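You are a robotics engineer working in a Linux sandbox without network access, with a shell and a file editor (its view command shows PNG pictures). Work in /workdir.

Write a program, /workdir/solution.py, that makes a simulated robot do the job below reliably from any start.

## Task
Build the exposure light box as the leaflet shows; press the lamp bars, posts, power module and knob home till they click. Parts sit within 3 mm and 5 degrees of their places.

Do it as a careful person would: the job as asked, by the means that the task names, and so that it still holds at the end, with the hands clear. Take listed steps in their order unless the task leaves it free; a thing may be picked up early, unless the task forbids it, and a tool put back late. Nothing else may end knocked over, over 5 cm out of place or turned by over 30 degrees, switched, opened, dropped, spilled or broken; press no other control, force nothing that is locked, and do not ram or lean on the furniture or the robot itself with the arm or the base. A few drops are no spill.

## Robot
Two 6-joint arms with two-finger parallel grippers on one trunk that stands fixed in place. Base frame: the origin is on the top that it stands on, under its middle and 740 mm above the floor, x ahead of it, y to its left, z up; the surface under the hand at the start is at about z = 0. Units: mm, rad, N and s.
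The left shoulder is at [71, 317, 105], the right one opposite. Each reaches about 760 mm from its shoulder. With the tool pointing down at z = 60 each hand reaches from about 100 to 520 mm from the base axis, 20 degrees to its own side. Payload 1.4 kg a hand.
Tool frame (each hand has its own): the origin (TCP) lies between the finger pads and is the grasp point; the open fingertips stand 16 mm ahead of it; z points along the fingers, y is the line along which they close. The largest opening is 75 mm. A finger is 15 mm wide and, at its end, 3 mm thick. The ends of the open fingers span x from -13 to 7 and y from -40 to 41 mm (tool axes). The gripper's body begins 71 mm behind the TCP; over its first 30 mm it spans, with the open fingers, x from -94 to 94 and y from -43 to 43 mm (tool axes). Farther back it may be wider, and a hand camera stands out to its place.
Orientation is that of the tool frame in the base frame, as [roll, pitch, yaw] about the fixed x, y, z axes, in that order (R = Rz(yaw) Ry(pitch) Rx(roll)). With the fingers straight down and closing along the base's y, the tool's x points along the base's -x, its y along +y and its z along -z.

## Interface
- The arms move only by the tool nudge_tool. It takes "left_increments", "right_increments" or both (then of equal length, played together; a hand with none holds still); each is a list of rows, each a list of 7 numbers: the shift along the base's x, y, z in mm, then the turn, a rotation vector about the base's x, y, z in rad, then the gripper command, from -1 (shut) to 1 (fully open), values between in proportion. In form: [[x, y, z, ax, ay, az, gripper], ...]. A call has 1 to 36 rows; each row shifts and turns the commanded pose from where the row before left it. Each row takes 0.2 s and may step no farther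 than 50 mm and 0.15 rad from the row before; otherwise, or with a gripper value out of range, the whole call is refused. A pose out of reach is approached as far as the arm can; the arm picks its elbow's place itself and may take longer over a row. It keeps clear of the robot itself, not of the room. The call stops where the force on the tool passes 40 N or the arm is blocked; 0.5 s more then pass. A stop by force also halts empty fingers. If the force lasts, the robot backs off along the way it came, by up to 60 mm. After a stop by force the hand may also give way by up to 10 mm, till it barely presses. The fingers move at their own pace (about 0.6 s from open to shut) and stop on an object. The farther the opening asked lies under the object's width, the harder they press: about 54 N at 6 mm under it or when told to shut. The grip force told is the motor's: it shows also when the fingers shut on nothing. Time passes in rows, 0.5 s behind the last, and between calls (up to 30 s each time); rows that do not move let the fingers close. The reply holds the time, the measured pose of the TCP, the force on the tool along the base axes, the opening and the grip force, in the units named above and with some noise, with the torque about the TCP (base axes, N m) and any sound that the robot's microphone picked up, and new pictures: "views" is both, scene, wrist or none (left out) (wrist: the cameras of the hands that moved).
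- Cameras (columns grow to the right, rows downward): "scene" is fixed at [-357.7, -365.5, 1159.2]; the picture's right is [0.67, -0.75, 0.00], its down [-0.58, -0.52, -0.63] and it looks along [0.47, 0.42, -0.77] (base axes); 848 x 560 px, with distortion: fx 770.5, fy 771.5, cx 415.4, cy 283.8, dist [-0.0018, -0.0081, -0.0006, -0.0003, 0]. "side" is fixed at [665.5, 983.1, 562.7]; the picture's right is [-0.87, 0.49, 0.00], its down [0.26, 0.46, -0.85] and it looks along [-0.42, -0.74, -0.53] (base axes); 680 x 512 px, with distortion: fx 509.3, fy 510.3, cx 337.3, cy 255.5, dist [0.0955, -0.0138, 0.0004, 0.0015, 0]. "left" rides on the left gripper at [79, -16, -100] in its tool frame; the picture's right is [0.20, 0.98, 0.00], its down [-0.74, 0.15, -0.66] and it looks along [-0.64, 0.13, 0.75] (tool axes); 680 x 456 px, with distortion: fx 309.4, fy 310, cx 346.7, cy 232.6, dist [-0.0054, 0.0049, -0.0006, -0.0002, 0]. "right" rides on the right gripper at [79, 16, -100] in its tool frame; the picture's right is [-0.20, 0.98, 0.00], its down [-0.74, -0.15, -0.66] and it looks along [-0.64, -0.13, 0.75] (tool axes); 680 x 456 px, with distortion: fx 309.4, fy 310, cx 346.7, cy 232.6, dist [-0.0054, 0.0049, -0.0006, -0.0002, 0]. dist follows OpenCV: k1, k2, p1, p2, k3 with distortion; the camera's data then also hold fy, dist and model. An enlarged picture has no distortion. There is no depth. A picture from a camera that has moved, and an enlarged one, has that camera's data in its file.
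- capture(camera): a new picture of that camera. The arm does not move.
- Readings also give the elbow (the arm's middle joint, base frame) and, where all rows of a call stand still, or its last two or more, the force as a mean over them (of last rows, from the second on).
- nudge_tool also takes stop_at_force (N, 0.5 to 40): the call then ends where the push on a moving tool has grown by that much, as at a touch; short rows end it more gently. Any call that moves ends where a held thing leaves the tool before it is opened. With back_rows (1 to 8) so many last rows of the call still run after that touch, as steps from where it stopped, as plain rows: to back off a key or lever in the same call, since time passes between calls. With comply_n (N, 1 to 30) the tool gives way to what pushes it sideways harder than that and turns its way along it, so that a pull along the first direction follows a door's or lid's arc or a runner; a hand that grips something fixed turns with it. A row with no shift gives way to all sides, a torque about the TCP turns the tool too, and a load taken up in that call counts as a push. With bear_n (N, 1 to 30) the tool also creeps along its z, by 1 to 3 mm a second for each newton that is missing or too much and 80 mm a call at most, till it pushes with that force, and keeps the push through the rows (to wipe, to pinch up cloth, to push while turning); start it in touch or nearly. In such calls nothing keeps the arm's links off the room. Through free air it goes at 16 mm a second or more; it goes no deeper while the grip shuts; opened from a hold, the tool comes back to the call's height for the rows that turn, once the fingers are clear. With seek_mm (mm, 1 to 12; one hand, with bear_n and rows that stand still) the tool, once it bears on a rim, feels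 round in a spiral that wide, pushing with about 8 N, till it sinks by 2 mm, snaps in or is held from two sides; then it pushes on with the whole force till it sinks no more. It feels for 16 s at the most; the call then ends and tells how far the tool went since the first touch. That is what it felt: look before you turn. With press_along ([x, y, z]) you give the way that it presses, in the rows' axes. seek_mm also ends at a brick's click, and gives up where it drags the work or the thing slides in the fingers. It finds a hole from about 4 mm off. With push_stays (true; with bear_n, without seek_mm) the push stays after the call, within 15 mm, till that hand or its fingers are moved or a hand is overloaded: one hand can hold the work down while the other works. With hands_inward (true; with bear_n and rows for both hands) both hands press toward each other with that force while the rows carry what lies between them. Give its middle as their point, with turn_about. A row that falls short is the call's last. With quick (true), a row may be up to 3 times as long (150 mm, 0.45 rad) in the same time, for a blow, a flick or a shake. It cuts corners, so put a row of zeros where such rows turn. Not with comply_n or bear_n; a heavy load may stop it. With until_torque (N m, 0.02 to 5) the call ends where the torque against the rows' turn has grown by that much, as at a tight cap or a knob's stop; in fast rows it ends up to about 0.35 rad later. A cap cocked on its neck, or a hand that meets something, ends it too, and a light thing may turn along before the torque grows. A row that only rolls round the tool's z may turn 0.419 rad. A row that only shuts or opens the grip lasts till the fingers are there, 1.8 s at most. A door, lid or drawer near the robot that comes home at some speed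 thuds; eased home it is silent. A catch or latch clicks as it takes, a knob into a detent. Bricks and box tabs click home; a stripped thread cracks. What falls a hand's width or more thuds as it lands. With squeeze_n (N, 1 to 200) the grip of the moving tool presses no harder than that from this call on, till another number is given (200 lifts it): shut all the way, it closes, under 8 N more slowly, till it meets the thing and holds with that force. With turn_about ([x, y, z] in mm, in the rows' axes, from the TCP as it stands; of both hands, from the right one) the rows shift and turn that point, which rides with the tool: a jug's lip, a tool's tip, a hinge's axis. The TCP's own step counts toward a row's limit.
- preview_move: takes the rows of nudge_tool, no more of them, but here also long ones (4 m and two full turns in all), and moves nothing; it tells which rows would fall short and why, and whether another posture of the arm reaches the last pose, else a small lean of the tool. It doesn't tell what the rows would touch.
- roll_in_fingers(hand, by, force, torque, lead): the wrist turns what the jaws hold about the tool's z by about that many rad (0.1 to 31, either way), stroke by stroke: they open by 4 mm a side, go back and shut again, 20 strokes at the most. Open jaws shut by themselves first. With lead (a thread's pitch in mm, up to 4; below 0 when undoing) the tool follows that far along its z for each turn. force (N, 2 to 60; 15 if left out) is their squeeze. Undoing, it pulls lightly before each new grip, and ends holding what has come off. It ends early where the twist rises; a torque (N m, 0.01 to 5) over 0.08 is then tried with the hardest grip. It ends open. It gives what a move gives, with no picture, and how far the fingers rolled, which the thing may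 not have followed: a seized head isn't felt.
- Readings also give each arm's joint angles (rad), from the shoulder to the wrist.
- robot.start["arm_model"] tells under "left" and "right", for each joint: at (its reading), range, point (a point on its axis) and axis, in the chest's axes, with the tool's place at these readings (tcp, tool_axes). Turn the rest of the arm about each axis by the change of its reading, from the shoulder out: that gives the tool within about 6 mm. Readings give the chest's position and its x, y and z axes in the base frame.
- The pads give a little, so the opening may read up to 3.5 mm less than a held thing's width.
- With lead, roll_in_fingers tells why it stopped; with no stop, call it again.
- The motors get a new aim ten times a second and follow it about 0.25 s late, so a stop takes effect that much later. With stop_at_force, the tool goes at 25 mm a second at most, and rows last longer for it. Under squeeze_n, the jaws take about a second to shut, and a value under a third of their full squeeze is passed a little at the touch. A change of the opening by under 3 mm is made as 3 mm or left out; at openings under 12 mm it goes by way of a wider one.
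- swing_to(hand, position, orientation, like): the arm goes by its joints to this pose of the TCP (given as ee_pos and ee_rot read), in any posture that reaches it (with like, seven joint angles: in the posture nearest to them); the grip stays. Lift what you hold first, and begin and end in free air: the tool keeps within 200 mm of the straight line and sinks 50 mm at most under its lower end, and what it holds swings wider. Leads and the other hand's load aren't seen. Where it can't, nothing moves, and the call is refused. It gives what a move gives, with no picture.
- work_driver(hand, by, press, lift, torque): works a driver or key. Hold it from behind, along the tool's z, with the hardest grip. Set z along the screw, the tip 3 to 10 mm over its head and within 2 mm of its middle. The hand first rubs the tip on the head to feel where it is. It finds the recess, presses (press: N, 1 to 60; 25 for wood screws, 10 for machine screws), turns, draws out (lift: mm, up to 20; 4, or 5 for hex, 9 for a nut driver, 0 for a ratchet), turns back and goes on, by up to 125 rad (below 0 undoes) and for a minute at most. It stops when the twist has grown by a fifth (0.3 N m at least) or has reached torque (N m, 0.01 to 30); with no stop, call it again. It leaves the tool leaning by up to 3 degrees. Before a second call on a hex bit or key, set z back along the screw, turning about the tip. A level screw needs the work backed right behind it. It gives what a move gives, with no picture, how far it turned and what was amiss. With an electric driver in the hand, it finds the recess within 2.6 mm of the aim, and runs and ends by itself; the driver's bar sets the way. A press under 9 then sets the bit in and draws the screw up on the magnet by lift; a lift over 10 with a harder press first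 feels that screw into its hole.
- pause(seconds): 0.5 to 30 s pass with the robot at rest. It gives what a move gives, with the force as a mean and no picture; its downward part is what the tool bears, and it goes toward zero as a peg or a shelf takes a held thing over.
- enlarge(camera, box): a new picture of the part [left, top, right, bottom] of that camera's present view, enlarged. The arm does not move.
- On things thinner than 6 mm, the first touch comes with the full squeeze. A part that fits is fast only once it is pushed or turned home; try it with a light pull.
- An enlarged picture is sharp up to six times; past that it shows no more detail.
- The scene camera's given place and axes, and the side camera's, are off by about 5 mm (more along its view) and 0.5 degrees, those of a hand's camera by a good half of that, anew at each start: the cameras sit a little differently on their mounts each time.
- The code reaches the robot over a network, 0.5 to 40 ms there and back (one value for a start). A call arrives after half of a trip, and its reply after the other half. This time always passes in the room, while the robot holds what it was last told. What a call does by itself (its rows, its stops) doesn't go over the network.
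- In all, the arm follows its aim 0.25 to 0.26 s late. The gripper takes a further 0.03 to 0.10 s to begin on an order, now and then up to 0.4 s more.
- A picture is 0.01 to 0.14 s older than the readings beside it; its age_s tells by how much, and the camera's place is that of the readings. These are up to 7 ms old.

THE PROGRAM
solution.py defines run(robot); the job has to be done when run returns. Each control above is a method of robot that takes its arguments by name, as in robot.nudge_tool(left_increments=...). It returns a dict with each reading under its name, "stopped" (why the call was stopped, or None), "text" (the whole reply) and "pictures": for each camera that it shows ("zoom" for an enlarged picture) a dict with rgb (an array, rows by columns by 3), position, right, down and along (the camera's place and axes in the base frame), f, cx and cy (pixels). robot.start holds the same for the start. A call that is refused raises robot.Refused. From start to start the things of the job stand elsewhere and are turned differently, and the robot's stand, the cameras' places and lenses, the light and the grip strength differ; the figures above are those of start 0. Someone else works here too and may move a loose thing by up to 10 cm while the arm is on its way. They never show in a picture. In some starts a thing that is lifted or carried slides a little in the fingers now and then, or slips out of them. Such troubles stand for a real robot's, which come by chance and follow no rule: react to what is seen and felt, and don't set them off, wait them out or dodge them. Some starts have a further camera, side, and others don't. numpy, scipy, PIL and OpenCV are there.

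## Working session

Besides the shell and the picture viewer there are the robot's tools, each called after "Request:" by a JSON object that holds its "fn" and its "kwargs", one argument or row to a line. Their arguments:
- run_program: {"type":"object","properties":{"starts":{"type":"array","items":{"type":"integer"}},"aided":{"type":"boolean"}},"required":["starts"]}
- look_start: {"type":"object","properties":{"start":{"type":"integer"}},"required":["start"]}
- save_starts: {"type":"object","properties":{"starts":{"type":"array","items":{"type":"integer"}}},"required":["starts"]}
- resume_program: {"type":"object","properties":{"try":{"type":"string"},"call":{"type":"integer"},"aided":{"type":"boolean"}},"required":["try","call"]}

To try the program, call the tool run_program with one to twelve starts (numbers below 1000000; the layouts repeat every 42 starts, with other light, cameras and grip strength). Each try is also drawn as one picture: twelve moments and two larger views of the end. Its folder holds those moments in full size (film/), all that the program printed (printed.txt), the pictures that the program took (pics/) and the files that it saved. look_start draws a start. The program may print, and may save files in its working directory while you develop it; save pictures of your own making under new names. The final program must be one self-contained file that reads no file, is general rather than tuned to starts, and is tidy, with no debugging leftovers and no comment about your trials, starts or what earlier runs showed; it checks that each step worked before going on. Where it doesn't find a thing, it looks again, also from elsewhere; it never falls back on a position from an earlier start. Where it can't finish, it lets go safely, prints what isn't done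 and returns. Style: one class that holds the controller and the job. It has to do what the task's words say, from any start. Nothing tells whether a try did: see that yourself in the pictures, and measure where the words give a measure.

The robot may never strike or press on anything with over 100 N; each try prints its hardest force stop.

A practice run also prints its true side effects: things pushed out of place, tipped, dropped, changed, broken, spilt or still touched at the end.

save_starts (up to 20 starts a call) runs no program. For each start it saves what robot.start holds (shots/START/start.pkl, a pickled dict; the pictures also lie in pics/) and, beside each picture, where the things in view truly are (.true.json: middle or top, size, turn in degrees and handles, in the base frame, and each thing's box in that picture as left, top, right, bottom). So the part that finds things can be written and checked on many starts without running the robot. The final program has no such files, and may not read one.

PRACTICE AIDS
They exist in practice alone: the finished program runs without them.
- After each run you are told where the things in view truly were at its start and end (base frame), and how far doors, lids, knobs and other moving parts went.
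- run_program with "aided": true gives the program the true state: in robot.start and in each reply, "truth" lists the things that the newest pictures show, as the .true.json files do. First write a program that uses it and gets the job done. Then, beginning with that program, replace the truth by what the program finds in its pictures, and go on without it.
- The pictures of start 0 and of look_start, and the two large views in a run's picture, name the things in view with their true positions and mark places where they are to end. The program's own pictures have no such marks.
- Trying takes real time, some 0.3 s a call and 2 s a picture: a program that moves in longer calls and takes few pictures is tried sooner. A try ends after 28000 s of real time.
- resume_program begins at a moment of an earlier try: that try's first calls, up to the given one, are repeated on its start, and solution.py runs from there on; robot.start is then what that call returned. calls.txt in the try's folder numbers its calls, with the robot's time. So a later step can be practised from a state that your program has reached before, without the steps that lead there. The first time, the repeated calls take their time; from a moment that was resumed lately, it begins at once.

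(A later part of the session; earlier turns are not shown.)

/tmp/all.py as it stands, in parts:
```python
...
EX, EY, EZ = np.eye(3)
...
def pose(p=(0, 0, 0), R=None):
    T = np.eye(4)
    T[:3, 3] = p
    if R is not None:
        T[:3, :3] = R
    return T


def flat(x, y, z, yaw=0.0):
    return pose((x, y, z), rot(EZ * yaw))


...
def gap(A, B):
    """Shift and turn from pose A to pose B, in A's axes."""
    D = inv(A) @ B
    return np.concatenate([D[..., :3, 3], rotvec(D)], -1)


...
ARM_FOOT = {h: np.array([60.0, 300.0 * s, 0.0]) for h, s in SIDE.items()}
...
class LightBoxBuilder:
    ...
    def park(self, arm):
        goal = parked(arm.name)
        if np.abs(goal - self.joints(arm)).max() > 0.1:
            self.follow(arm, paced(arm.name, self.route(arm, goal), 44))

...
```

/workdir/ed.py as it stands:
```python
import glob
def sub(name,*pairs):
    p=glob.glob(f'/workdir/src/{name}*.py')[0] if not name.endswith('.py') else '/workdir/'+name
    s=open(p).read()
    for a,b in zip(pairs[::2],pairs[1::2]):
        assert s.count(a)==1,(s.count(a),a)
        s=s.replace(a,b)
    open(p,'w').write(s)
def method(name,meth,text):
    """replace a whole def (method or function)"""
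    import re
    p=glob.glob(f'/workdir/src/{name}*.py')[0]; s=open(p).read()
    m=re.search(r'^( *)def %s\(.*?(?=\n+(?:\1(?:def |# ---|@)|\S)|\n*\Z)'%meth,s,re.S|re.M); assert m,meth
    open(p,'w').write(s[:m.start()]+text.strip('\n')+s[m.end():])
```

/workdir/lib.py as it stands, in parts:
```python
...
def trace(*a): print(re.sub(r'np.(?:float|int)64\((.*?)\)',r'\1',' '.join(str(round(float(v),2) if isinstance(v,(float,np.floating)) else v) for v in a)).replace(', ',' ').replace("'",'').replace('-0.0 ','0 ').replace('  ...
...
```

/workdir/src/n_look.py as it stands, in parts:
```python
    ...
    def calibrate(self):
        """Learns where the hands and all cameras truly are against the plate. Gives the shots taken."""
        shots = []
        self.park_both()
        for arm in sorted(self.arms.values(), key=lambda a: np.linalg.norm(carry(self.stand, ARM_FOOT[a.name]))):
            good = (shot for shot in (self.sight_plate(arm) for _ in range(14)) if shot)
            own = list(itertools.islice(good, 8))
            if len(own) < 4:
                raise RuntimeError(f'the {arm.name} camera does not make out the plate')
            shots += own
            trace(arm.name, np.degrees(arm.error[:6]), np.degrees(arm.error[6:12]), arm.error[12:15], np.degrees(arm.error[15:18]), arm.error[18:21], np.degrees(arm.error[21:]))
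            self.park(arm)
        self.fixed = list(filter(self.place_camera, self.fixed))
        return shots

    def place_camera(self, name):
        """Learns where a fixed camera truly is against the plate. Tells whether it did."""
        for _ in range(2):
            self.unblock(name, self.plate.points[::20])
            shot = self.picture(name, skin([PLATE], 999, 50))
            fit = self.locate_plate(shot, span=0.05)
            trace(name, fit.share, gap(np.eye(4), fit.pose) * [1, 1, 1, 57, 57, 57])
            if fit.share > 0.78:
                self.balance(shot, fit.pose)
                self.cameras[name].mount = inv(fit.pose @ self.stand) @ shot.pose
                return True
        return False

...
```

```bash
cd /workdir && cat src/_head.py src/a_geom.py src/b_shapes.py
```

```text
import functools
import itertools
from types import SimpleNamespace as Record

import cv2
import numpy as np
from scipy import fft
from scipy.optimize import least_squares, linprog
from scipy.spatial.transform import Rotation

# ---------------------------------------------------------------- poses

EX, EY, EZ = np.eye(3)


def unit(v):
    return np.asarray(v, float) / (np.linalg.norm(v, axis=-1, keepdims=True) + 1e-12)


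def rot(v):
    """Rotation matrix of a rotation vector."""
    return cv2.Rodrigues(np.array(v, float))[0]


def rotvec(R):
    return Rotation.from_matrix(np.array(R)[..., :3, :3]).as_rotvec()


def pose(p=(0, 0, 0), R=None):
    T = np.eye(4)
    T[:3, 3] = p
    if R is not None:
        T[:3, :3] = R
    return T


def flat(x, y, z, yaw=0.0):
    return pose((x, y, z), rot(EZ * yaw))


def inv(T):
    return np.linalg.inv(T)


def carry(T, P):
    """The points P moved by the pose T."""
    return np.asarray(P, float) @ T[:3, :3].T + T[:3, 3]


def nudged(T, d):
    """T shifted by d[:3] and turned by d[3:], both in its own axes."""
    return T @ pose(d[:3], rot(d[3:]))


def gap(A, B):
    """Shift and turn from pose A to pose B, in A's axes."""
    D = inv(A) @ B
    return np.concatenate([D[..., :3, 3], rotvec(D)], -1)


def motion(A, B):
    """Shift and turn from pose A to pose B, in the axes that both are given in."""
    return np.r_[B[:3, 3] - A[:3, 3], rotvec(B[:3, :3] @ A[:3, :3].T)]


def shifted(T, d):
    return pose(T[:3, 3] + d, T[:3, :3])


def turned(T, d, pivot):
    """T shifted by d[:3] and turned by d[3:] about a pivot, all in the axes that T is given in."""
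    R = rot(d[3:])
    return pose(pivot + d[:3] - R @ pivot, R) @ T


def heading(T):
    return np.arctan2(T[1, 0], T[0, 0])


# ---------------------------------------------------------------- arms

SIDE = {'left': 1.0, 'right': -1.0}
ARM_FOOT = {h: np.array([60.0, 300.0 * s, 0.0]) for h, s in SIDE.items()}
SHOULDER = np.array([20.0, 0.0, 105.0])
UPPER, FORE, WRIST = 264.0, np.array([245.0, 0.0, 60.0]), 74.0
TCP_FROM_WRIST = np.array([44.0, 0.0, 166.3])
PAD, TIP = EZ * 11, EZ * 16
TOOL_AT_ZERO = np.array([[0.0, 0, 1], [0, 1, 0], [-1, 0, 0]])
JOINT_LOW = np.array([-2.4, -1.536, -1.30, -1.536, -1.536, -2.059])
JOINT_HIGH = np.array([2.4, 2.059, 1.483, 1.536, 1.536, 2.059])
JOINT_AXIS = (2, 1, 1, 1, 2, 0)
HOME = np.array([0, 0.46, -0.29, 1.4, 0, 0])
LINK_WEIGHT = np.array([0.0, 13.7, 9.8, 4.5, 3.5, 7.4])
STIFFNESS = np.array([80.0, 80, 80, 10, 10, 10])
FRICTION_LAG = np.array([2.3, 3.5, 1.5, 1.5, 1, 2]) / 1000
RUN_UP = np.array([14, 7, 7, 10, 22, 22]) / 1000
# Expected errors of an arm: joint offsets, sag per N m, the shift and turn of its camera, and those of its foot.
ARM_SPREAD = np.r_[1e-4, 0.012, 0.012, [0.04] * 3, 1e-5, 0.001, 0.001, [0.006] * 3, [3.0] * 3, [0.005] * 3,
                   12, 12, 3, 0.008, 0.018, 0.02]


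def joints_of(hand, angles):
    """The six joints, counted alike for both arms, from the robot's seven readings."""
    a, s = angles, -SIDE[hand]
    return np.array([s * a[0], a[1], a[3] - np.pi / 2, a[4], -s * (a[5] - np.pi / 2), s * a[6]])


def about(axis, angle):
    """Rotations about a coordinate axis, for an array of angles."""
    i, j = (axis + 1) % 3, (axis + 2) % 3
    R = np.zeros(np.shape(angle) + (3, 3))
    R[..., axis, axis] = 1
    R[..., i, i] = R[..., j, j] = np.cos(angle)
    R[..., j, i] = np.sin(angle)
    R[..., i, j] = -R[..., j, i]
    return R


def chain(hand, q):
    """Places and orientations of the six joints, and the tool's pose, for joints q (..., 6)."""
    q = np.asarray(q, float)
    links = (SHOULDER, EZ * UPPER, FORE, EX * WRIST, np.zeros(3), TOOL_AT_ZERO @ TCP_FROM_WRIST)
    R, p = np.eye(3), ARM_FOOT[hand] + np.zeros(q.shape[:-1] + (3,))
    places, turns = [], []
    for j, link in enumerate(links):
        R = R @ about(JOINT_AXIS[j], q[..., j])
        places.append(p)
        turns.append(R)
        p = p + R @ link
    T = np.zeros(q.shape[:-1] + (4, 4))
    T[..., :3, :3], T[..., :3, 3], T[..., 3, 3] = R @ TOOL_AT_ZERO, p, 1
    return np.stack(places, -2), np.stack(turns, -3), T


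def tool_pose(hand, q):
    return chain(hand, q)[2]


def solve_arm(hand, T, offsets=0):
    """Joints for tool poses T (..., 4, 4), and how far they stay from any limit (rad; below 0: out of reach)."""
    R = T[..., :3, :3]
    w = T[..., :3, 3] - R @ TCP_FROM_WRIST - ARM_FOOT[hand]
    q1 = np.arctan2(w[..., 1], w[..., 0])
    M = about(2, -q1) @ R @ TOOL_AT_ZERO.T
    pitch = np.arctan2(-M[..., 2, 0], M[..., 0, 0])
    q5 = np.arcsin(np.clip(M[..., 1, 0], -1, 1))
    q6 = np.arctan2(-M[..., 1, 2], M[..., 1, 1])
    r = np.hypot(w[..., 0], w[..., 1]) - SHOULDER[0] - WRIST * np.cos(pitch)
    z = w[..., 2] - SHOULDER[2] + WRIST * np.sin(pitch)
    fore, rise = np.linalg.norm(FORE), np.arctan2(FORE[2], FORE[0])
    c = (r * r + z * z - UPPER ** 2 - fore ** 2) / (2 * UPPER * fore)
    bend = np.arccos(np.clip(c, -1, 1))
    q2 = np.arctan2(r, z) - np.arctan2(fore * np.sin(bend), UPPER + fore * np.cos(bend))
    q3 = bend + rise - np.pi / 2
    q = np.stack([q1, q2, q3, pitch - q2 - q3, q5, q6], -1) - offsets
    room = np.minimum(q - JOINT_LOW, JOINT_HIGH - q).min(-1)
    return q, np.minimum(room, 2 * (0.995 - c))


def wrist_radius(q):
    """How far the wrist stands ahead of the first joint's axis, near which the arm can't be steered."""
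    wrist = chain('left', q)[0][..., 4, :] - ARM_FOOT['left']
    return wrist[..., 0] * np.cos(q[..., 0]) + wrist[..., 1] * np.sin(q[..., 0])


def joint_axes(turns):
    return np.stack([turns[..., j, :, k] for j, k in enumerate(JOINT_AXIS)], -2)


def jacobian(q):
    """The tool's shift (m) and turn per radian of each joint, in the robot's axes."""
    places, turns, T = chain('left', q)
    axes = joint_axes(turns)
    return np.concatenate([np.cross(axes, T[..., None, :3, 3] - places) / 1000, axes], -1).swapaxes(-1, -2)


def press_lead(q):
    """How far each joint's command must lead it for the fingertips to push down with one newton."""
    places, turns, T = chain('left', q)
    levers = (T[..., :3, :] @ np.r_[PAD, 1])[..., None, :] - places
    return (np.cross(levers / 1000, -EZ) * joint_axes(turns)).sum(-1) / STIFFNESS


def own_weight(q):
    """The torque (N m) that the arm's weight puts on each joint."""
    places, turns, T = chain('left', q)
    middles = (places + np.concatenate([places[..., 1:, :], T[..., None, :3, 3]], -2)) / 2
    beyond = np.triu(np.ones((6, 6))) * LINK_WEIGHT
    levers = beyond @ middles - beyond.sum(1)[:, None] * places
    return (np.cross(levers / 1000, -EZ) * joint_axes(turns)).sum(-1)


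def made_up(error):
    """How far the joints' offsets draw the tool back at home. The robot's readings make up for that."""
    return (tool_pose('left', HOME) - tool_pose('left', HOME + error[:6]))[0, 3]


def true_joints(q, error):
    """Where joints that read q truly stand, given their offsets and their sag per N m."""
    J = jacobian(q)
    ahead = np.linalg.solve(J @ J.swapaxes(-1, -2) + np.eye(6) * 0.02 ** 2, J)[..., 0, :] / 1000
    q = q + error[:6] + made_up(error) * ahead
    return q + error[6:12] * own_weight(q)


def read_joints(q, error):
    read = q - error[:6]
    for _ in range(16):
        read = read + 0.55 * (q - true_joints(read, error))
    return read


def parked(hand):
    """Joints of an arm that is drawn up and back, and swung out to its own side."""
    return np.array([SIDE[hand] * 1.1, -0.35, -0.1, 1.35, 0, 0])


def paced(hand, corners, pace):
    """Joints row by row along a path of straight pieces, at most pace mm a row, eased at both ends."""
    fine = np.vstack([np.linspace(a, b, 24) for a, b in zip(corners, corners[1:])])
    T = tool_pose(hand, fine)
    turn = np.linalg.norm(rotvec(inv(T[:-1]) @ T[1:]), axis=1)
    step = np.maximum(np.linalg.norm(np.diff(T[:, :3, 3], axis=0), axis=1), 330 * turn)
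    run = np.r_[0, np.cumsum(np.maximum(step, 220 * np.abs(np.diff(fine, axis=0)).max(1)) + 1e-9)]
    n = int(run[-1] / pace + min(1.9, 4 * run[-1] / pace)) + 1
    speed = np.minimum(np.minimum(np.arange(n), np.arange(n)[::-1]) * 0.35 + 0.35, 1)
    at = np.cumsum(speed) / speed.sum() * run[-1]
    return np.stack([np.interp(at, run, joint) for joint in fine.T], 1)
# ---------------------------------------------------------------- shapes

ANY, DARKER = np.zeros(3), -unit([1, 1, 1])
BEVEL = (1.2, 2.1)


def edge(a, b, face, other, tone=ANY, step=3.0, trim=1.0, smooth=False):
    """Points along an edge between two faces; tone is the change of colour on leaving the first face."""
    a, b = np.array(a, float), np.array(b, float)
    length = np.linalg.norm(b - a)
    n = max(2, int(length / step + 0.25))
    along = unit(b - a)
    points = a + np.outer(trim + (np.arange(n) + 0.5) / n * (length - 2 * trim), along)
    return np.hstack([points, np.tile(np.r_[along, face, other, tone, smooth], (n, 1))])


def rim(x, y, z, dx, dy, wall=1, up=1, **how):
    """Edges of a level rectangle: a block's rim (wall 1), a pocket's (-1) or a printed patch's (0)."""
    corners = [np.array([x + i * dx / 2, y + j * dy / 2, z]) for i, j in ((-1, -1), (1, -1), (1, 1), (-1, 1))]
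    edges = []
    for a, b in zip(corners, corners[1:] + corners[:1]):
        out = np.cross(unit(b - a), EZ)
        ends = (a, b) if (wall > 0) == (up > 0) else (b, a)
        edges.append(edge(*ends, EZ * up, out * wall, **how))
    return edges


def block(x, y, z0, z1, dx, dy, step=3.0, trim=1.0):
    """The twelve edges of an upright block."""
    edges = rim(x, y, z1, dx, dy, step=step, trim=trim) + rim(x, y, z0, dx, dy, up=-1, step=step, trim=trim)
    for i, j in itertools.product((-1, 1), repeat=2):
        at = (x + i * dx / 2, y + j * dy / 2)
        edges.append(edge((*at, z0), (*at, z1), EX * i, EY * j, step=step, trim=trim))
    return edges


def bevelled(dx, dy, height, colour, marks=(), **how):
    """The shape of a block whose foot tapers all round, with further edges for the marks on it."""
    inset, rise = BEVEL
    upper = block(0, 0, rise, height, dx, dy, **how)
    edges, slope = upper[:4] + upper[8:], lambda out: unit(out * rise - EZ * inset)
    corners = np.array([(-1, -1, 0), (1, -1, 0), (1, 1, 0), (-1, 1, 0)])
    knee, sole = corners * (dx / 2, dy / 2, 0) + EZ * rise, corners * (dx / 2 - inset, dy / 2 - inset, 0)
    for k, (i, j, _) in enumerate(corners):
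        out = unit(corners[k] + corners[k - 1])
        edges += [edge(knee[k - 1], knee[k], out, slope(out), **how), edge(sole[k - 1], sole[k], -EZ, slope(out), **how),
                  edge(sole[k], knee[k], slope(EX * i), slope(EY * j), trim=0.4)]
    boxes = [solid(0, 0, rise, height, dx, dy), solid(0, 0, 0, height, dx - 2 * inset, dy - 2 * inset)]
    return shape(edges + list(marks), boxes, [(colour, solid(0, 0, 0, height, dx, dy))])


def ring(x, y, z, radius, wall=1, up=1, tone=ANY):
    a = np.linspace(0, 2 * np.pi, int(np.clip(radius * 4, 16, 48)), endpoint=False)
    out = np.c_[np.cos(a), np.sin(a), 0 * a]
    ones = np.ones((len(a), 1))
    return [np.hstack([(x, y, z) + out * radius, np.cross(EZ, out) * wall * up, ones * EZ * up, out * wall,
                       ones * tone, 0 * ones])]


def barrel(x, y, z0, z1, radius, step=2.0):
    """Lines up a cylinder's side, of which only those on its outline show."""
    n = 48
    out = lambda k: np.array([np.cos(2 * np.pi * k / n), np.sin(2 * np.pi * k / n), 0])
    return [edge((x, y, z0) + out(k) * radius, (x, y, z1) + out(k) * radius, out(k - 0.5), out(k + 0.5),
                 step=step, trim=0.5, smooth=True) for k in range(n)]


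def solid(x, y, z0, z1, dx, dy):
    """An upright box as its middle and half sizes."""
    return [x, y, (z0 + z1) / 2, dx / 2, dy / 2, (z1 - z0) / 2]


def shape(edges, boxes, paints):
    """How a thing looks: its edges, the boxes that hide what is behind them, and boxes of a named colour."""
    e = np.vstack(edges)
    return Record(edges=e, points=e[:, :3], along=e[:, 3:6], face=e[:, 6:9], other=e[:, 9:12], tone=e[:, 12:15],
                  smooth=e[:, 15] > 0, boxes=np.array(boxes, float).reshape(-1, 6),
                  paints=[(colour, np.array(box, float)) for colour, box in paints])


def grouped(members):
    """One shape out of several, given as (shape, shift)."""
    return shape([np.c_[f.points + d, f.edges[:, 3:]] for f, d in members],
                 np.vstack([f.boxes + np.r_[d, 0, 0, 0] for f, d in members]),
                 [(colour, box + np.r_[d, 0, 0, 0]) for f, d in members for colour, box in f.paints])


def box_distance(P, box):
    d = np.abs(P - box[:3]) - box[3:]
    return np.sqrt((np.maximum(d, 0) ** 2).sum(-1)) + np.minimum(d.max(-1), 0)


def body_distance(P, r, bodies, beyond=60.0):
    """For each row of balls (middles P, radii r), the least distance from bodies, given as (pose, boxes)."""
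    least = np.full(P.shape[:-1], beyond)
    r = np.broadcast_to(r, least.shape)
    for T, boxes in bodies:
        middles, halves = carry(T, boxes[:, :3]), boxes[:, 3:] @ np.abs(T[:3, :3]).T
        near = P[..., 2] - r < (middles + halves)[:, 2].max() + beyond
        local = carry(inv(T), P[near])
        least[near] = np.min([least[near]] + [box_distance(local, box) - r[near] for box in boxes], 0)
    return least.min(-1, initial=beyond)


def ball_distance(P, r, Q, s):
    """For each row, the least distance between two sets of balls."""
    square = (P * P).sum(-1)[..., None] + (Q * Q).sum(-1)[..., None, :] - 2 * P @ np.swapaxes(Q, -1, -2)
    return (np.sqrt(np.maximum(square, 0)) - r[:, None] - s).min((-1, -2))


def skin(boxes, step=22, grow=0.0):
    """Points all over boxes."""
    boxes = np.array(boxes, float) + np.r_[0, 0, 0, grow, grow, grow]
    return np.vstack([np.stack(np.meshgrid(*[np.linspace(c - h, c + h, int(2 * abs(h) / step) + 2)
                                             for c, h in zip(b[:3], b[3:])]), -1).reshape(-1, 3) for b in boxes])
```

```bash
cd /workdir && python3 - <<'E'
from ed import *
sub('n_look',"""            self.park(arm)
        self.fixed = list(""","""            self.park(arm)
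        self.place_stand()
        self.fixed = list(""","""    def place_camera(self, name):""",'''    def place_stand(self):
        """Takes the robot's stand to be between the arms' feet, as they were found."""
        feet = {hand: arm.stand @ pose(ARM_FOOT[hand]) for hand, arm in self.arms.items()}
        left, right = feet['left'][:2, 3], feet['right'][:2, 3]
        yaw = np.arctan2(right[0] - left[0], left[1] - right[1])
        self.stand = flat(*(left + right) / 2, 0, yaw) @ pose(-ARM_FOOT['left'] * EX)
        for hand, arm in self.arms.items():
            arm.error[18:] = gap(self.stand @ pose(ARM_FOOT[hand]), feet[hand])
        trace('stand', [arm.error[18:21] for arm in self.arms.values()])

    def place_camera(self, name):''')
E
cat src/c_kit.py
```

```text
# ---------------------------------------------------------------- the kit
# Kit axes: the origin is on the table under the middle of the box, x runs along the lamp slots, y to the back.

MAT_TOP, PLATE_TOP, POST_TOP = 9.0, 33.0, 93.0
MAT = solid(0, -64, 0, MAT_TOP, 880, 336)
TABLE = solid(0, -95, -40, 0, 1480, 800)
SLOTS = (54, 18, -18, -54)
CORNERS = ((-105, 80), (105, 80), (-105, -80), (105, -80))
POCKET, SHAFT = (-55, -120), (70, -120)
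LEAFLET = (pose((0, 115, 0), rot(EX * -0.52)), np.array([solid(0, 40, 0, 300, 420, 80)]))
PLATE = solid(0, -25, 0, PLATE_TOP, 240, 240)
BACK_WALL = solid(0, 340, 0, 1500, 3000, 100)
UNEXPLORED = np.array([solid(0, 0, -40, 70, 3000, 3000), solid(800, 0, 0, 270, 600, 3000)])
MEETING_ROOM = solid(320, 0, 100, 340, 300, 300)
MAST = np.array([solid(0, 0, 0, 50, 106, 66), solid(0, 0, 0, 50, 72, 100), solid(0, 0, 0, 110, 90, 84),
                 solid(-100, 0, 100, 900, 276, 68), solid(-100, 0, 560, 900, 270, 170)])


def plate_shape():
    top = rim(0, -25, PLATE_TOP, 240, 240, tone=DARKER, step=4)
    edges = [top[0], top[1], top[3]] + rim(*POCKET, PLATE_TOP, 71.9, 29.6, wall=-1, tone=DARKER)
    for y in SLOTS:
        edges += rim(0, y, PLATE_TOP, 152, 17.8, wall=-1, tone=DARKER, step=4)
        for x in (-64, 64):
            edges += rim(x, y, PLATE_TOP - 4.4, 8, 8, wall=0, tone=DARKER, step=1.5)
    for x, y in CORNERS:
        edges += rim(x, y, PLATE_TOP, 11, 11, wall=-1, tone=DARKER, step=2)
    boxes = [solid(0, y, MAT_TOP, PLATE_TOP, 240, 18) for y in (-72, -36, 0, 36, 72)]
    boxes += [solid(x, -25, MAT_TOP, PLATE_TOP, 44, 240) for x in (-98, 98)]
    return shape(edges, boxes + [solid(0, -25, MAT_TOP, 28, 240, 240)], [('white', solid(0, -25, 30, 34, 240, 240))])


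def bar_shape():
    lamps = (rim(x, 0, 17.2, 6.1, 6.1, tone=DARKER, step=1.5, trim=0.7) for x in range(-63, 64, 18))
    return bevelled(150, 16, 16, 'purple', sum(lamps, []))


def module_shape():
    vents = (rim(x, 0, 24, 2.35, 20.3, wall=0, tone=DARKER, step=4, trim=0.6) for x in range(-24, 25, 6))
    return bevelled(70, 28, 24, 'green', sum(vents, []), step=2)


def knob_shape():
    edges = ring(0, 0, 0, 15, up=-1) + ring(0, 0, 19.5, 13.85) + barrel(0, 0, 0, 15, 15)
    edges += ring(0, 0, 0, 3.4, wall=-1, up=-1, tone=DARKER)
    boxes = [solid(0, 0, 0, 19.5, 19.5, 19.5), solid(0, 0, 0, 19, 26, 9), solid(0, 0, 0, 19, 9, 26)]
    return shape(edges, boxes, [('red', solid(0, 0, 0, 19.5, 23, 23))])


def post_shape():
    edges = barrel(0, 0, 73, 78, 3, step=1.2) + ring(0, 0, 81.2, 1.8) + block(0, 0, 0, 12, 10, 10, step=2)[4:]
    boxes = [solid(0, 0, 0, 12, 10, 10), solid(0, 0, 12, 72, 8, 8), solid(0, 0, 72, 81, 4.4, 4.4)]
    for i, j in itertools.product((-6.375, 6.375), repeat=2):
        edges += block(i, j, 12, 72, 7.25, 7.25, step=2.2)[:8]
        a, b = EX * np.sign(i), EY * np.sign(j)
        for at, face, other, tone in ((10 * (a + b), a, b, ANY), (10 * a + 2.75 * b, a, -b, DARKER),
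                                      (10 * b + 2.75 * a, b, -a, DARKER)):
            up = np.cross(face, other) * 30
            edges.append(edge(at + EZ * 42 - up, at + EZ * 42 + up, face, other, tone, 2.2))
        boxes.append(solid(i, j, 12, 72, 7.25, 7.25))
    return shape(edges, boxes, [('metal', solid(0, 0, 12, 72, 20, 20))])


def glass_shape():
    edges = block(0, 0, 0, 15.5, 230, 180, step=4) + rim(0, 0, 15.5, 192.1, 142.2, wall=-1, step=4)
    edges += rim(0, 0, 3, 192.1, 142.2, wall=-1, step=12)
    for x, y in CORNERS:
        edges += ring(x, y, 15.5, 3.8, wall=-1, tone=DARKER)
    boxes = [solid(0, y, 0, 15.5, 230, 19) for y in (-80.5, 80.5)]
    boxes += [solid(x, 0, 0, 15.5, 19, 180) for x in (-105.5, 105.5)]
    return shape(edges, boxes, [('grey', box) for box in boxes])


def lid_shape():
    edges = block(0, 0, 8, 16, 189, 139) + block(0, 0, 16, 38, 70.5, 15.6, step=2, trim=3)
    handle = solid(0, 0, 16, 38, 70.5, 15.6)
    return shape(edges, [solid(0, 0, 0, 16, 189, 139), handle],
                 [('wood', solid(0, 0, 12, 16, 189, 139)), ('black', handle)])


# A colour is a list of soft bounds (weights, none at, full at) on the logarithms of green, red/green and blue/green.
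COLOURS = {
    'white': [((1, 0, 0), -0.65, -0.35), ((0, 1, -1), 0.4, 0.2), ((0, 1, 1), -0.4, -0.2), ((0, 1, 1), 0.4, 0.2)],
    'purple': [((0, 0, 1), 0.15, 0.35), ((0, 1, 0), 0, 0.12)],
    'green': [((0, 1, 0), -0.18, -0.3), ((0, 0.44, -1), -0.045, 0.015)],
    'red': [((0, 1, 1), 0.35, 0.65), ((0, 0, 1), 0.2, 0.05)],
    'orange': [((0, 1, 0), 0.2, 0.33), ((0, 0.6, 1), 0.05, -0.1)],
    'wood': [((0, 0, 1), -0.2, -0.26), ((0, 1, 0), 0.3, 0.22), ((0, 1, 0), 0.03, 0.1)],
    'black': [((1, 0, 0), -0.9, -1.2), ((0, 1, 0), -0.17, -0.08), ((0, 1, 0), 0.38, 0.25), ((0, 0, 1), 0.25, 0.14)],
    'grey': [((1, 0, 0), -1.5, -1.2), ((1, 0, 0), -0.1, -0.25), ((0, 1, 1), -0.1, -0.04), ((0, 1, 1), 0.22, 0.12),
             ((0, 0, 1), -0.05, 0.01)],
    'metal': [((1, 0, 0), -1.9, -1.4), ((1, 0, 0), -0.1, -0.35), ((0, 1, 0), -0.1, -0.05), ((0, 1, -1), 0.45, 0.3),
              ((0, 1, 1), 0.4, 0.2)],
}


def colour_share(name, rgb):
    """How much colours, with the plate's white at 1, look like the named one (0 to 1)."""
    tone = np.log(np.maximum(rgb, 0) + 0.03) @ np.float32([[0, 1, 0], [1, -1, -1], [0, 0, 1]])
    return np.prod([np.clip((tone @ np.float32(w) - none) / (full - none), 0, 1) for w, none, full in COLOURS[name]], 0)


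# ---------------------------------------------------------------- the gripper

FINGER_Z = (-62, -50, -38, -25, 0, 16)
FINGER_BACK = (-94, -94, -65, -45, -21, -7)
FINGER_THICK = (23, 23, 17.5, 12.5, 6.5, 3)
FINGER_FRONT, FULL_OPEN, PLAY, HOVER = 6.5, 75.0, 7.0, 6.0
TWISTS = list(itertools.product((0, 0.1, -0.1, 0.2, -0.2, 0.3, -0.3), (0, 0.15, -0.15, 0.3, -0.3, 0.55, -0.55)))


def hand_balls():
    """The gripper as balls in tool axes: x, y, z, radius, and how each moves with half of the opening."""
    balls = []
    for z in (14.5, 10, 4, -4, -14, -26, -40, -54):
        back, r = np.interp(z, FINGER_Z, FINGER_BACK), np.interp(z, FINGER_Z, FINGER_THICK) / 2
        for x, side in itertools.product(np.linspace(back + r, FINGER_FRONT - r, 3 if z > -20 else 4), (-1, 1)):
            balls.append((x, side * r, z, r, side))
    balls += [(x, y, -76, 14, 0) for x in (-83, -57, -31, -5) for y in (-32, 0, 32)]
    balls += [(-44, 0, z, 32, 0) for z in (-108, -138, -168)] + [(-82, 0, -100, 17, 0)]
    return np.array(balls + [(x, 0, -117, 15, 0) for x in (10, 35, 60)] + [(88, y, -110, 17, 0) for y in (-17, 17)])


HAND = hand_balls()
HAND_CORE = np.flatnonzero(HAND[:, 3] > 6).tolist() + [0, 1, 4, 5]
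ARM_BALLS = ([(0, (0, 0, 30), 50), (1, (0, 0, 0), 52)] + [(1, (0, 0, z), 40) for z in (60, 110, 160, 210)]
             + [(2, (0, 0, 0), 56), (2, (45, 0, 45), 88)] + [(2, (x, 0, 56), 42) for x in (145, 195, 245)]
             + [(3, (35, 0, 45), 36), (3, (72, 0, 68), 42)])


def hand_at(T, opening):
    """Middles of the gripper's balls, for tool poses T (..., 4, 4) and openings."""
    local = HAND[:, :3] + np.multiply.outer(opening / 2, np.outer(HAND[:, 4], EY))
    return local @ np.swapaxes(T[..., :3, :3], -1, -2) + T[..., None, :3, 3]


def robot_balls(hand, q, opening):
    """Middles and radii of the balls that cover an arm (first those of the gripper), and the tool's pose."""
    places, turns, T = chain(hand, q)
    arm = np.stack([places[..., j, :] + turns[..., j, :, :] @ np.array(at, float) for j, at, _ in ARM_BALLS], -2)
    return np.concatenate([hand_at(T, opening), arm], -2), np.r_[HAND[:, 3], [b[2] for b in ARM_BALLS]], T


def passing_costs(grasp, width, others, widths):
    """What it costs to pass a part between a hand with one grasp and a hand with each of the others."""
    P, Q = (np.float32(hand_at(G, np.minimum(w + 2 * PLAY, FULL_OPEN))) for G, w in ((others, widths), (grasp, width)))
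    apart = ball_distance(P, np.float32(HAND[:, 3]), Q, np.float32(HAND[:, 3]))
    return np.where(apart > 3, 4 + 30 / apart.clip(3), np.inf)


def finger_boxes(opening):
    """The fingers as stacks of boxes in tool axes."""
    z = np.array([16, 11, 5, -2, -10, -20, -32, -45, -62])
    back, thick = (np.interp((z[1:] + z[:-1]) / 2 - 1, FINGER_Z, v) for v in (FINGER_BACK, FINGER_THICK))
    return np.array([solid((b + FINGER_FRONT) / 2, side * (opening + t + 0.6) / 2, low, high + 0.6,
                           FINGER_FRONT - b + 2, t + 1)
                     for side in (-1, 1) for b, t, low, high in zip(back, thick, z[1:], z)])


def opening_for(width, twist=(0, 0, 0)):
    """The opening that clears a part's width, when the fingers meet it askew by a twist."""
    skew = np.linalg.norm(twist, axis=-1)
    return np.minimum(width / np.cos(skew) + 22 * np.tan(skew) + PLAY, FULL_OPEN)


def tools_at(T, grasps, twist):
    """Tool poses of grasps on a part at pose T, rolled and turned about their pads by a twist."""
    tools = T @ grasps
    if twist.any():
        pads = tools[:, :3] @ np.r_[PAD, 1]
        roll = Rotation.from_rotvec(twist[0] * unit(np.cross(tools[:, :3, 1], EZ))).as_matrix()
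        tools[:, :3, :3] = rot(EZ * twist[2]) @ roll @ tools[:, :3, :3]
        tools[:, :3, 3] = pads - tools[:, :3, :3] @ PAD
    return tools


def way_out(T):
    """The direction, as much upward as may be, in which fingers at tool poses T slide off the faces between them."""
    across, along = T[..., :3, 1], T[..., :3, 2]
    return unit(EZ - across * across[..., 2:] - along * across[..., 2:] ** 2)


def grasps_on(hull, rests, box, axis, spots, weight=0.0, lean=np.pi, penalty=0.0):
    """Ways to pinch a box of a part across one axis, with the pads' ends at the given spots."""
    box, close = np.array(box), np.eye(3)[axis]
    pad = np.array([(x, 0, z) for z in np.arange(-9, 16, 2.0) for x in np.arange(-20.5, FINGER_FRONT, 2.0)
                    if x > np.interp(z, FINGER_Z, FINGER_BACK)])
    body, hand = HAND[HAND[:, 2] < -50], HAND[:, :3] + np.outer(HAND[:, 4], EY) * box[3 + axis]
    found = []
    for spot, angle, side in itertools.product(spots, np.radians(np.arange(-170, 181, 10)), (1, -1)):
        z = rot(close * angle) @ (-EZ if axis < 2 else EY)
        R = np.array([np.cross(close * side, z), close * side, z]).T
        G = pose(np.array(spot) - R @ PAD, R)
        touch = carry(G, pad)[box_distance(carry(G, pad), box) < 0]
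        above = max((carry(rest @ G, hand)[:, 2] - HAND[:, 3]).min() for rest in rests)
        if abs(angle) > lean or len(touch) < (14 if axis < 2 else 6) or above < -6:
            continue
        if min((box_distance(carry(G, body[:, :3]), b) - body[:, 3]).min() for b in hull) > 3:
            lever = touch.mean(0) - box[:3]
            cost = 25 / len(touch) + 0.7 * angle ** 2 * (axis < 2) + weight * np.hypot(*lever[:2]) + penalty
            found.append(np.r_[G.ravel(), 2 * box[3 + axis], cost])
    return found


def kind(name, form, hull, seats, entry, grasps, clicks=True, bite=2.2, turns=2, rests=(1, 2, 3), tilts=(), skew=1.0,
         stands=True, floats=False, heavy=False):
    """A sort of part.

    entry: how far it goes into its seat; bite: how much of that shows that it fits; turns: its symmetry;
    rests: the quarter rolls in which it can also lie; tilts: by how many degrees it may lean toward the robot
    on entering; skew: by how much shutting fingers can turn it; stands: whether it may be set down bare;
    floats: whether its seat leaves it much play; heavy: whether only a square grip in line with its middle lifts it.
    """
    hull = np.array(hull)
    points = skin(hull)
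    rests = [pose(-EZ * (points @ R[2]).min(), R) for R in about(0, np.array((0, *rests)) * np.pi / 2)]
    turns = np.array([flat(0, 0, 0, 2 * np.pi * k / turns) for k in range(turns)])
    lying = rests + [rest @ turns[len(turns) // 4] for rest in rests]
    g = np.array([row for how in grasps for row in grasps_on(hull, lying, *how)])
    return Record(name=name, form=form, seats=[flat(*s) for s in seats], entry=entry, bite=bite, clicks=clicks,
                  hull=hull, skin=points, middle=(points.min(0) + points.max(0)) / 2, sole=points[points[:, 2] < 1],
                  tilts=np.radians((0, *tilts)), skew=skew, stands=stands, floats=floats, heavy=heavy,
                  grasps=g[:, :16].reshape(-1, 4, 4), widths=g[:, 16], costs=g[:, 17], turns=turns, rests=rests)


def kit_kinds():
    """The parts in the leaflet's order."""
    bar, module, knob = solid(0, 0, 0, 16, 150, 16), solid(0, 0, 0, 24, 70, 28), solid(0, 0, 0, 20, 30, 30)
    post, glass, lid = solid(0, 0, 12, 72, 20, 20), glass_shape(), lid_shape()
    spots = lambda *values: list(itertools.product(*map(np.atleast_1d, values)))

    def wall(name, length, colour, seats):
        body, xs = solid(0, 0, 0, 59, length, 4), np.linspace(-1, 1, 7) * (length / 2 - 28)
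        rims = spots(xs[::2], 0, 8) + spots((8 - length / 2, length / 2 - 8), 0, (12, 47))
        return kind(name, bevelled(length, 4, 59, colour, step=2.5, trim=0.6), [body], seats, 60,
                    [(body, 1, spots(xs, 0, (41, 51)), 0.006, 1.45), (body, 1, rims, 0.006, np.pi, 4),
                     (body, 2, spots(xs[1:-1], (-7, -5.2, -3.6, 3.6, 5.2, 7), 29.5), 0.03, np.pi, 4)],
                    clicks=False, bite=4, tilts=(2, 4, 7, 10, 13, 16, 20), stands=False)

    return [
        kind('lamp bar', bar_shape(), [bar], spots(0, SLOTS, PLATE_TOP - 5), 5,
             [(bar, 1, spots((-44, -22, 0, 22, 44), 0, (11.5, 13, 14.5)), 0.02),
              (bar, 1, spots((-60, -30, 0, 30, 60), 0, (3, 12)), 0.03, np.pi, 0.5),
              (bar, 2, spots((-60, -30, 0, 30, 60), (-5, 5), 8), 0.03, np.pi, 1)], tilts=(2, 4, 5.5)),
        kind('power module', module_shape(), [module], [(*POCKET, PLATE_TOP - 7)], 7,
             [(module, 1, spots((-12, 0, 12), 0, (10, 14, 17)), 0.03),
              (module, 1, spots((-26, 26), 0, (8, 16)), 0.03, np.pi, 1),
              (module, 2, spots((-26, 0, 26), (-7, 7), 12), 0.03, np.pi, 1)]),
        kind('timer knob', knob_shape(), [solid(0, 0, 0, 20, 29, 29)], [(*SHAFT, PLATE_TOP + 1)], 12,
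             [(knob, 1, spots(0, 0, (9, 11.5)))], turns=24, skew=0),
        kind('corner post', post_shape(), [post, solid(0, 0, 0, 12, 10, 10), solid(0, 0, 72, 81, 6, 6)],
             [(x, y, PLATE_TOP - 12) for x, y in CORNERS], 12,
             [(post, 1, spots(0, 0, (40, 50, 60))), (post, 1, spots(0, 0, 22), 0, np.pi, 2)],
             turns=4, rests=(1, 3), tilts=(2,)),
        wall('long wall', 200, 'black', spots(0, (80, -80), PLATE_TOP)),
        wall('short wall', 150, 'orange', spots((-105, 105), 0, PLATE_TOP, np.pi / 2)),
        kind('glass top', glass, [*glass.boxes, solid(0, 0, 0, 6, 192, 142)], [(0, 0, POST_TOP)], 9,
             [(glass.boxes[0], 1, spots((-76, -40, 0, 40, 76), -80.5, (12.5, 14, 15.5)), 0.08, 1.3),
              (glass.boxes[2], 0, spots(-105.5, (-52, -26, 0, 26, 52), (12.5, 14, 15.5)), 0.08, 1.3, 0.4)],
             clicks=False, bite=5, rests=(), skew=0, floats=True, heavy=True),
        kind('pressure lid', lid, lid.boxes, [(0, 0, POST_TOP + 6)], 10,
             [(lid.boxes[1], 1, spots((-18, 0, 18), 0, (25, 28)), 0.03, 1.3),
              (lid.boxes[1], 0, spots(0, 0, (24, 27)), 0.03, 1.3, 0.8)],
             clicks=False, bite=5, rests=(), tilts=(2, 4, 7), floats=True),
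    ]


def kit_racks(kinds):
    """The racks that posts and walls come in: each one's shape when filled, its own boxes, and what stands where."""
    post, long_wall, short_wall = kinds[3:6]
    strip, combs = [(0, 0, 0, 14, 28, 197)], [(x, 0, 0, 18, 14, 130) for x in (-50, 50)]
    racks = []
    for blocks, sorts, pitch in ((combs, [short_wall] * 2 + [long_wall] * 2, 34), (strip, [post] * 4, 55)):
        members = [(sort, np.array([0, (k - 1.5) * pitch, 2])) for k, sort in enumerate(sorts)]
        bare = shape(sum((block(*b) for b in blocks), []), [solid(*b) for b in blocks], [])
        racks.append((grouped([(bare, np.zeros(3))] + [(sort.form, at) for sort, at in members]), bare.boxes, members))
    return racks


def tilted(sort, T, axis, angle):
    """Pose T leant about a level axis, with the part's lowest point kept at its height."""
    leant = turned(T, np.r_[0, 0, 0, axis * angle], carry(T, sort.middle) * (1, 1, 0) + EZ * lowest(sort, T))
    return shifted(leant, EZ * (lowest(sort, T) - lowest(sort, leant)))


def alikes(sort, T):
    """Poses in which a part fills about the same space as at T, with its top any other way round; T comes first."""
    size, found = np.ptp(sort.skin, axis=0), []
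    for turn in (0 * EX, EX, -EX, EY, -EY, 2 * EX):
        R = rot(turn * np.pi / 2)
        if np.abs(np.abs(R) @ size - size).max() < 10:
            found.append(T @ pose(sort.middle - R @ sort.middle, R))
    return found


def lies_in(sort, T, seat):
    """Whether a part at pose T sits in its seat; one that clicks may still want pressing home."""
    miss = min((carry(T @ turn, sort.skin) - carry(seat, sort.skin) for turn in sort.turns), key=np.linalg.norm)
    if sort.clicks:
        return (np.abs(miss) < (3, 3, sort.entry + 2)).all()
    return np.abs(miss).max() < 3.5 and np.linalg.norm(miss.mean(0) * (1, 1, 0.7)) < 2.4


def lowest(sort, T):
    return carry(T, sort.skin)[:, 2].min()


def ground(P):
    """The height of the table, the mat or the plate under points."""
    on = lambda box: (np.abs(P[..., :2] - box[:2]) < box[3:5]).all(-1)
    return np.maximum(on(MAT) * MAT_TOP, on(PLATE) * PLATE_TOP)


def laid(sort, T):
    """The pose in which a part that is about level at T comes to rest on the ground, across a step if need be."""
    middle = carry(T, sort.middle)
    P = carry(T, skin(sort.hull, 8))
    P = P[P[:, 2] < P[:, 2].min() + 1]
    levers = np.c_[np.ones(len(P)), np.cross(P - middle, EZ)[:, :2]]
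    x = linprog((1, 0, 0), -levers, P[:, 2] - ground(P), bounds=[(None, None), (-0.45, 0.45), (-0.45, 0.45)]).x
    return turned(T, np.r_[0, 0, x, 0], middle)


def at_rest(sort, T):
    """The pose in which a part comes to rest when let go at T."""
    up = max((T[:3, :3] @ rest[2, :3] for rest in sort.rests), key=lambda v: v[2])
    tip = unit(np.cross(up, EZ)) * np.arccos(np.clip(up[2], -1, 1))
    return laid(sort, turned(T, np.r_[0, 0, 0, tip], carry(T, sort.middle)))
```

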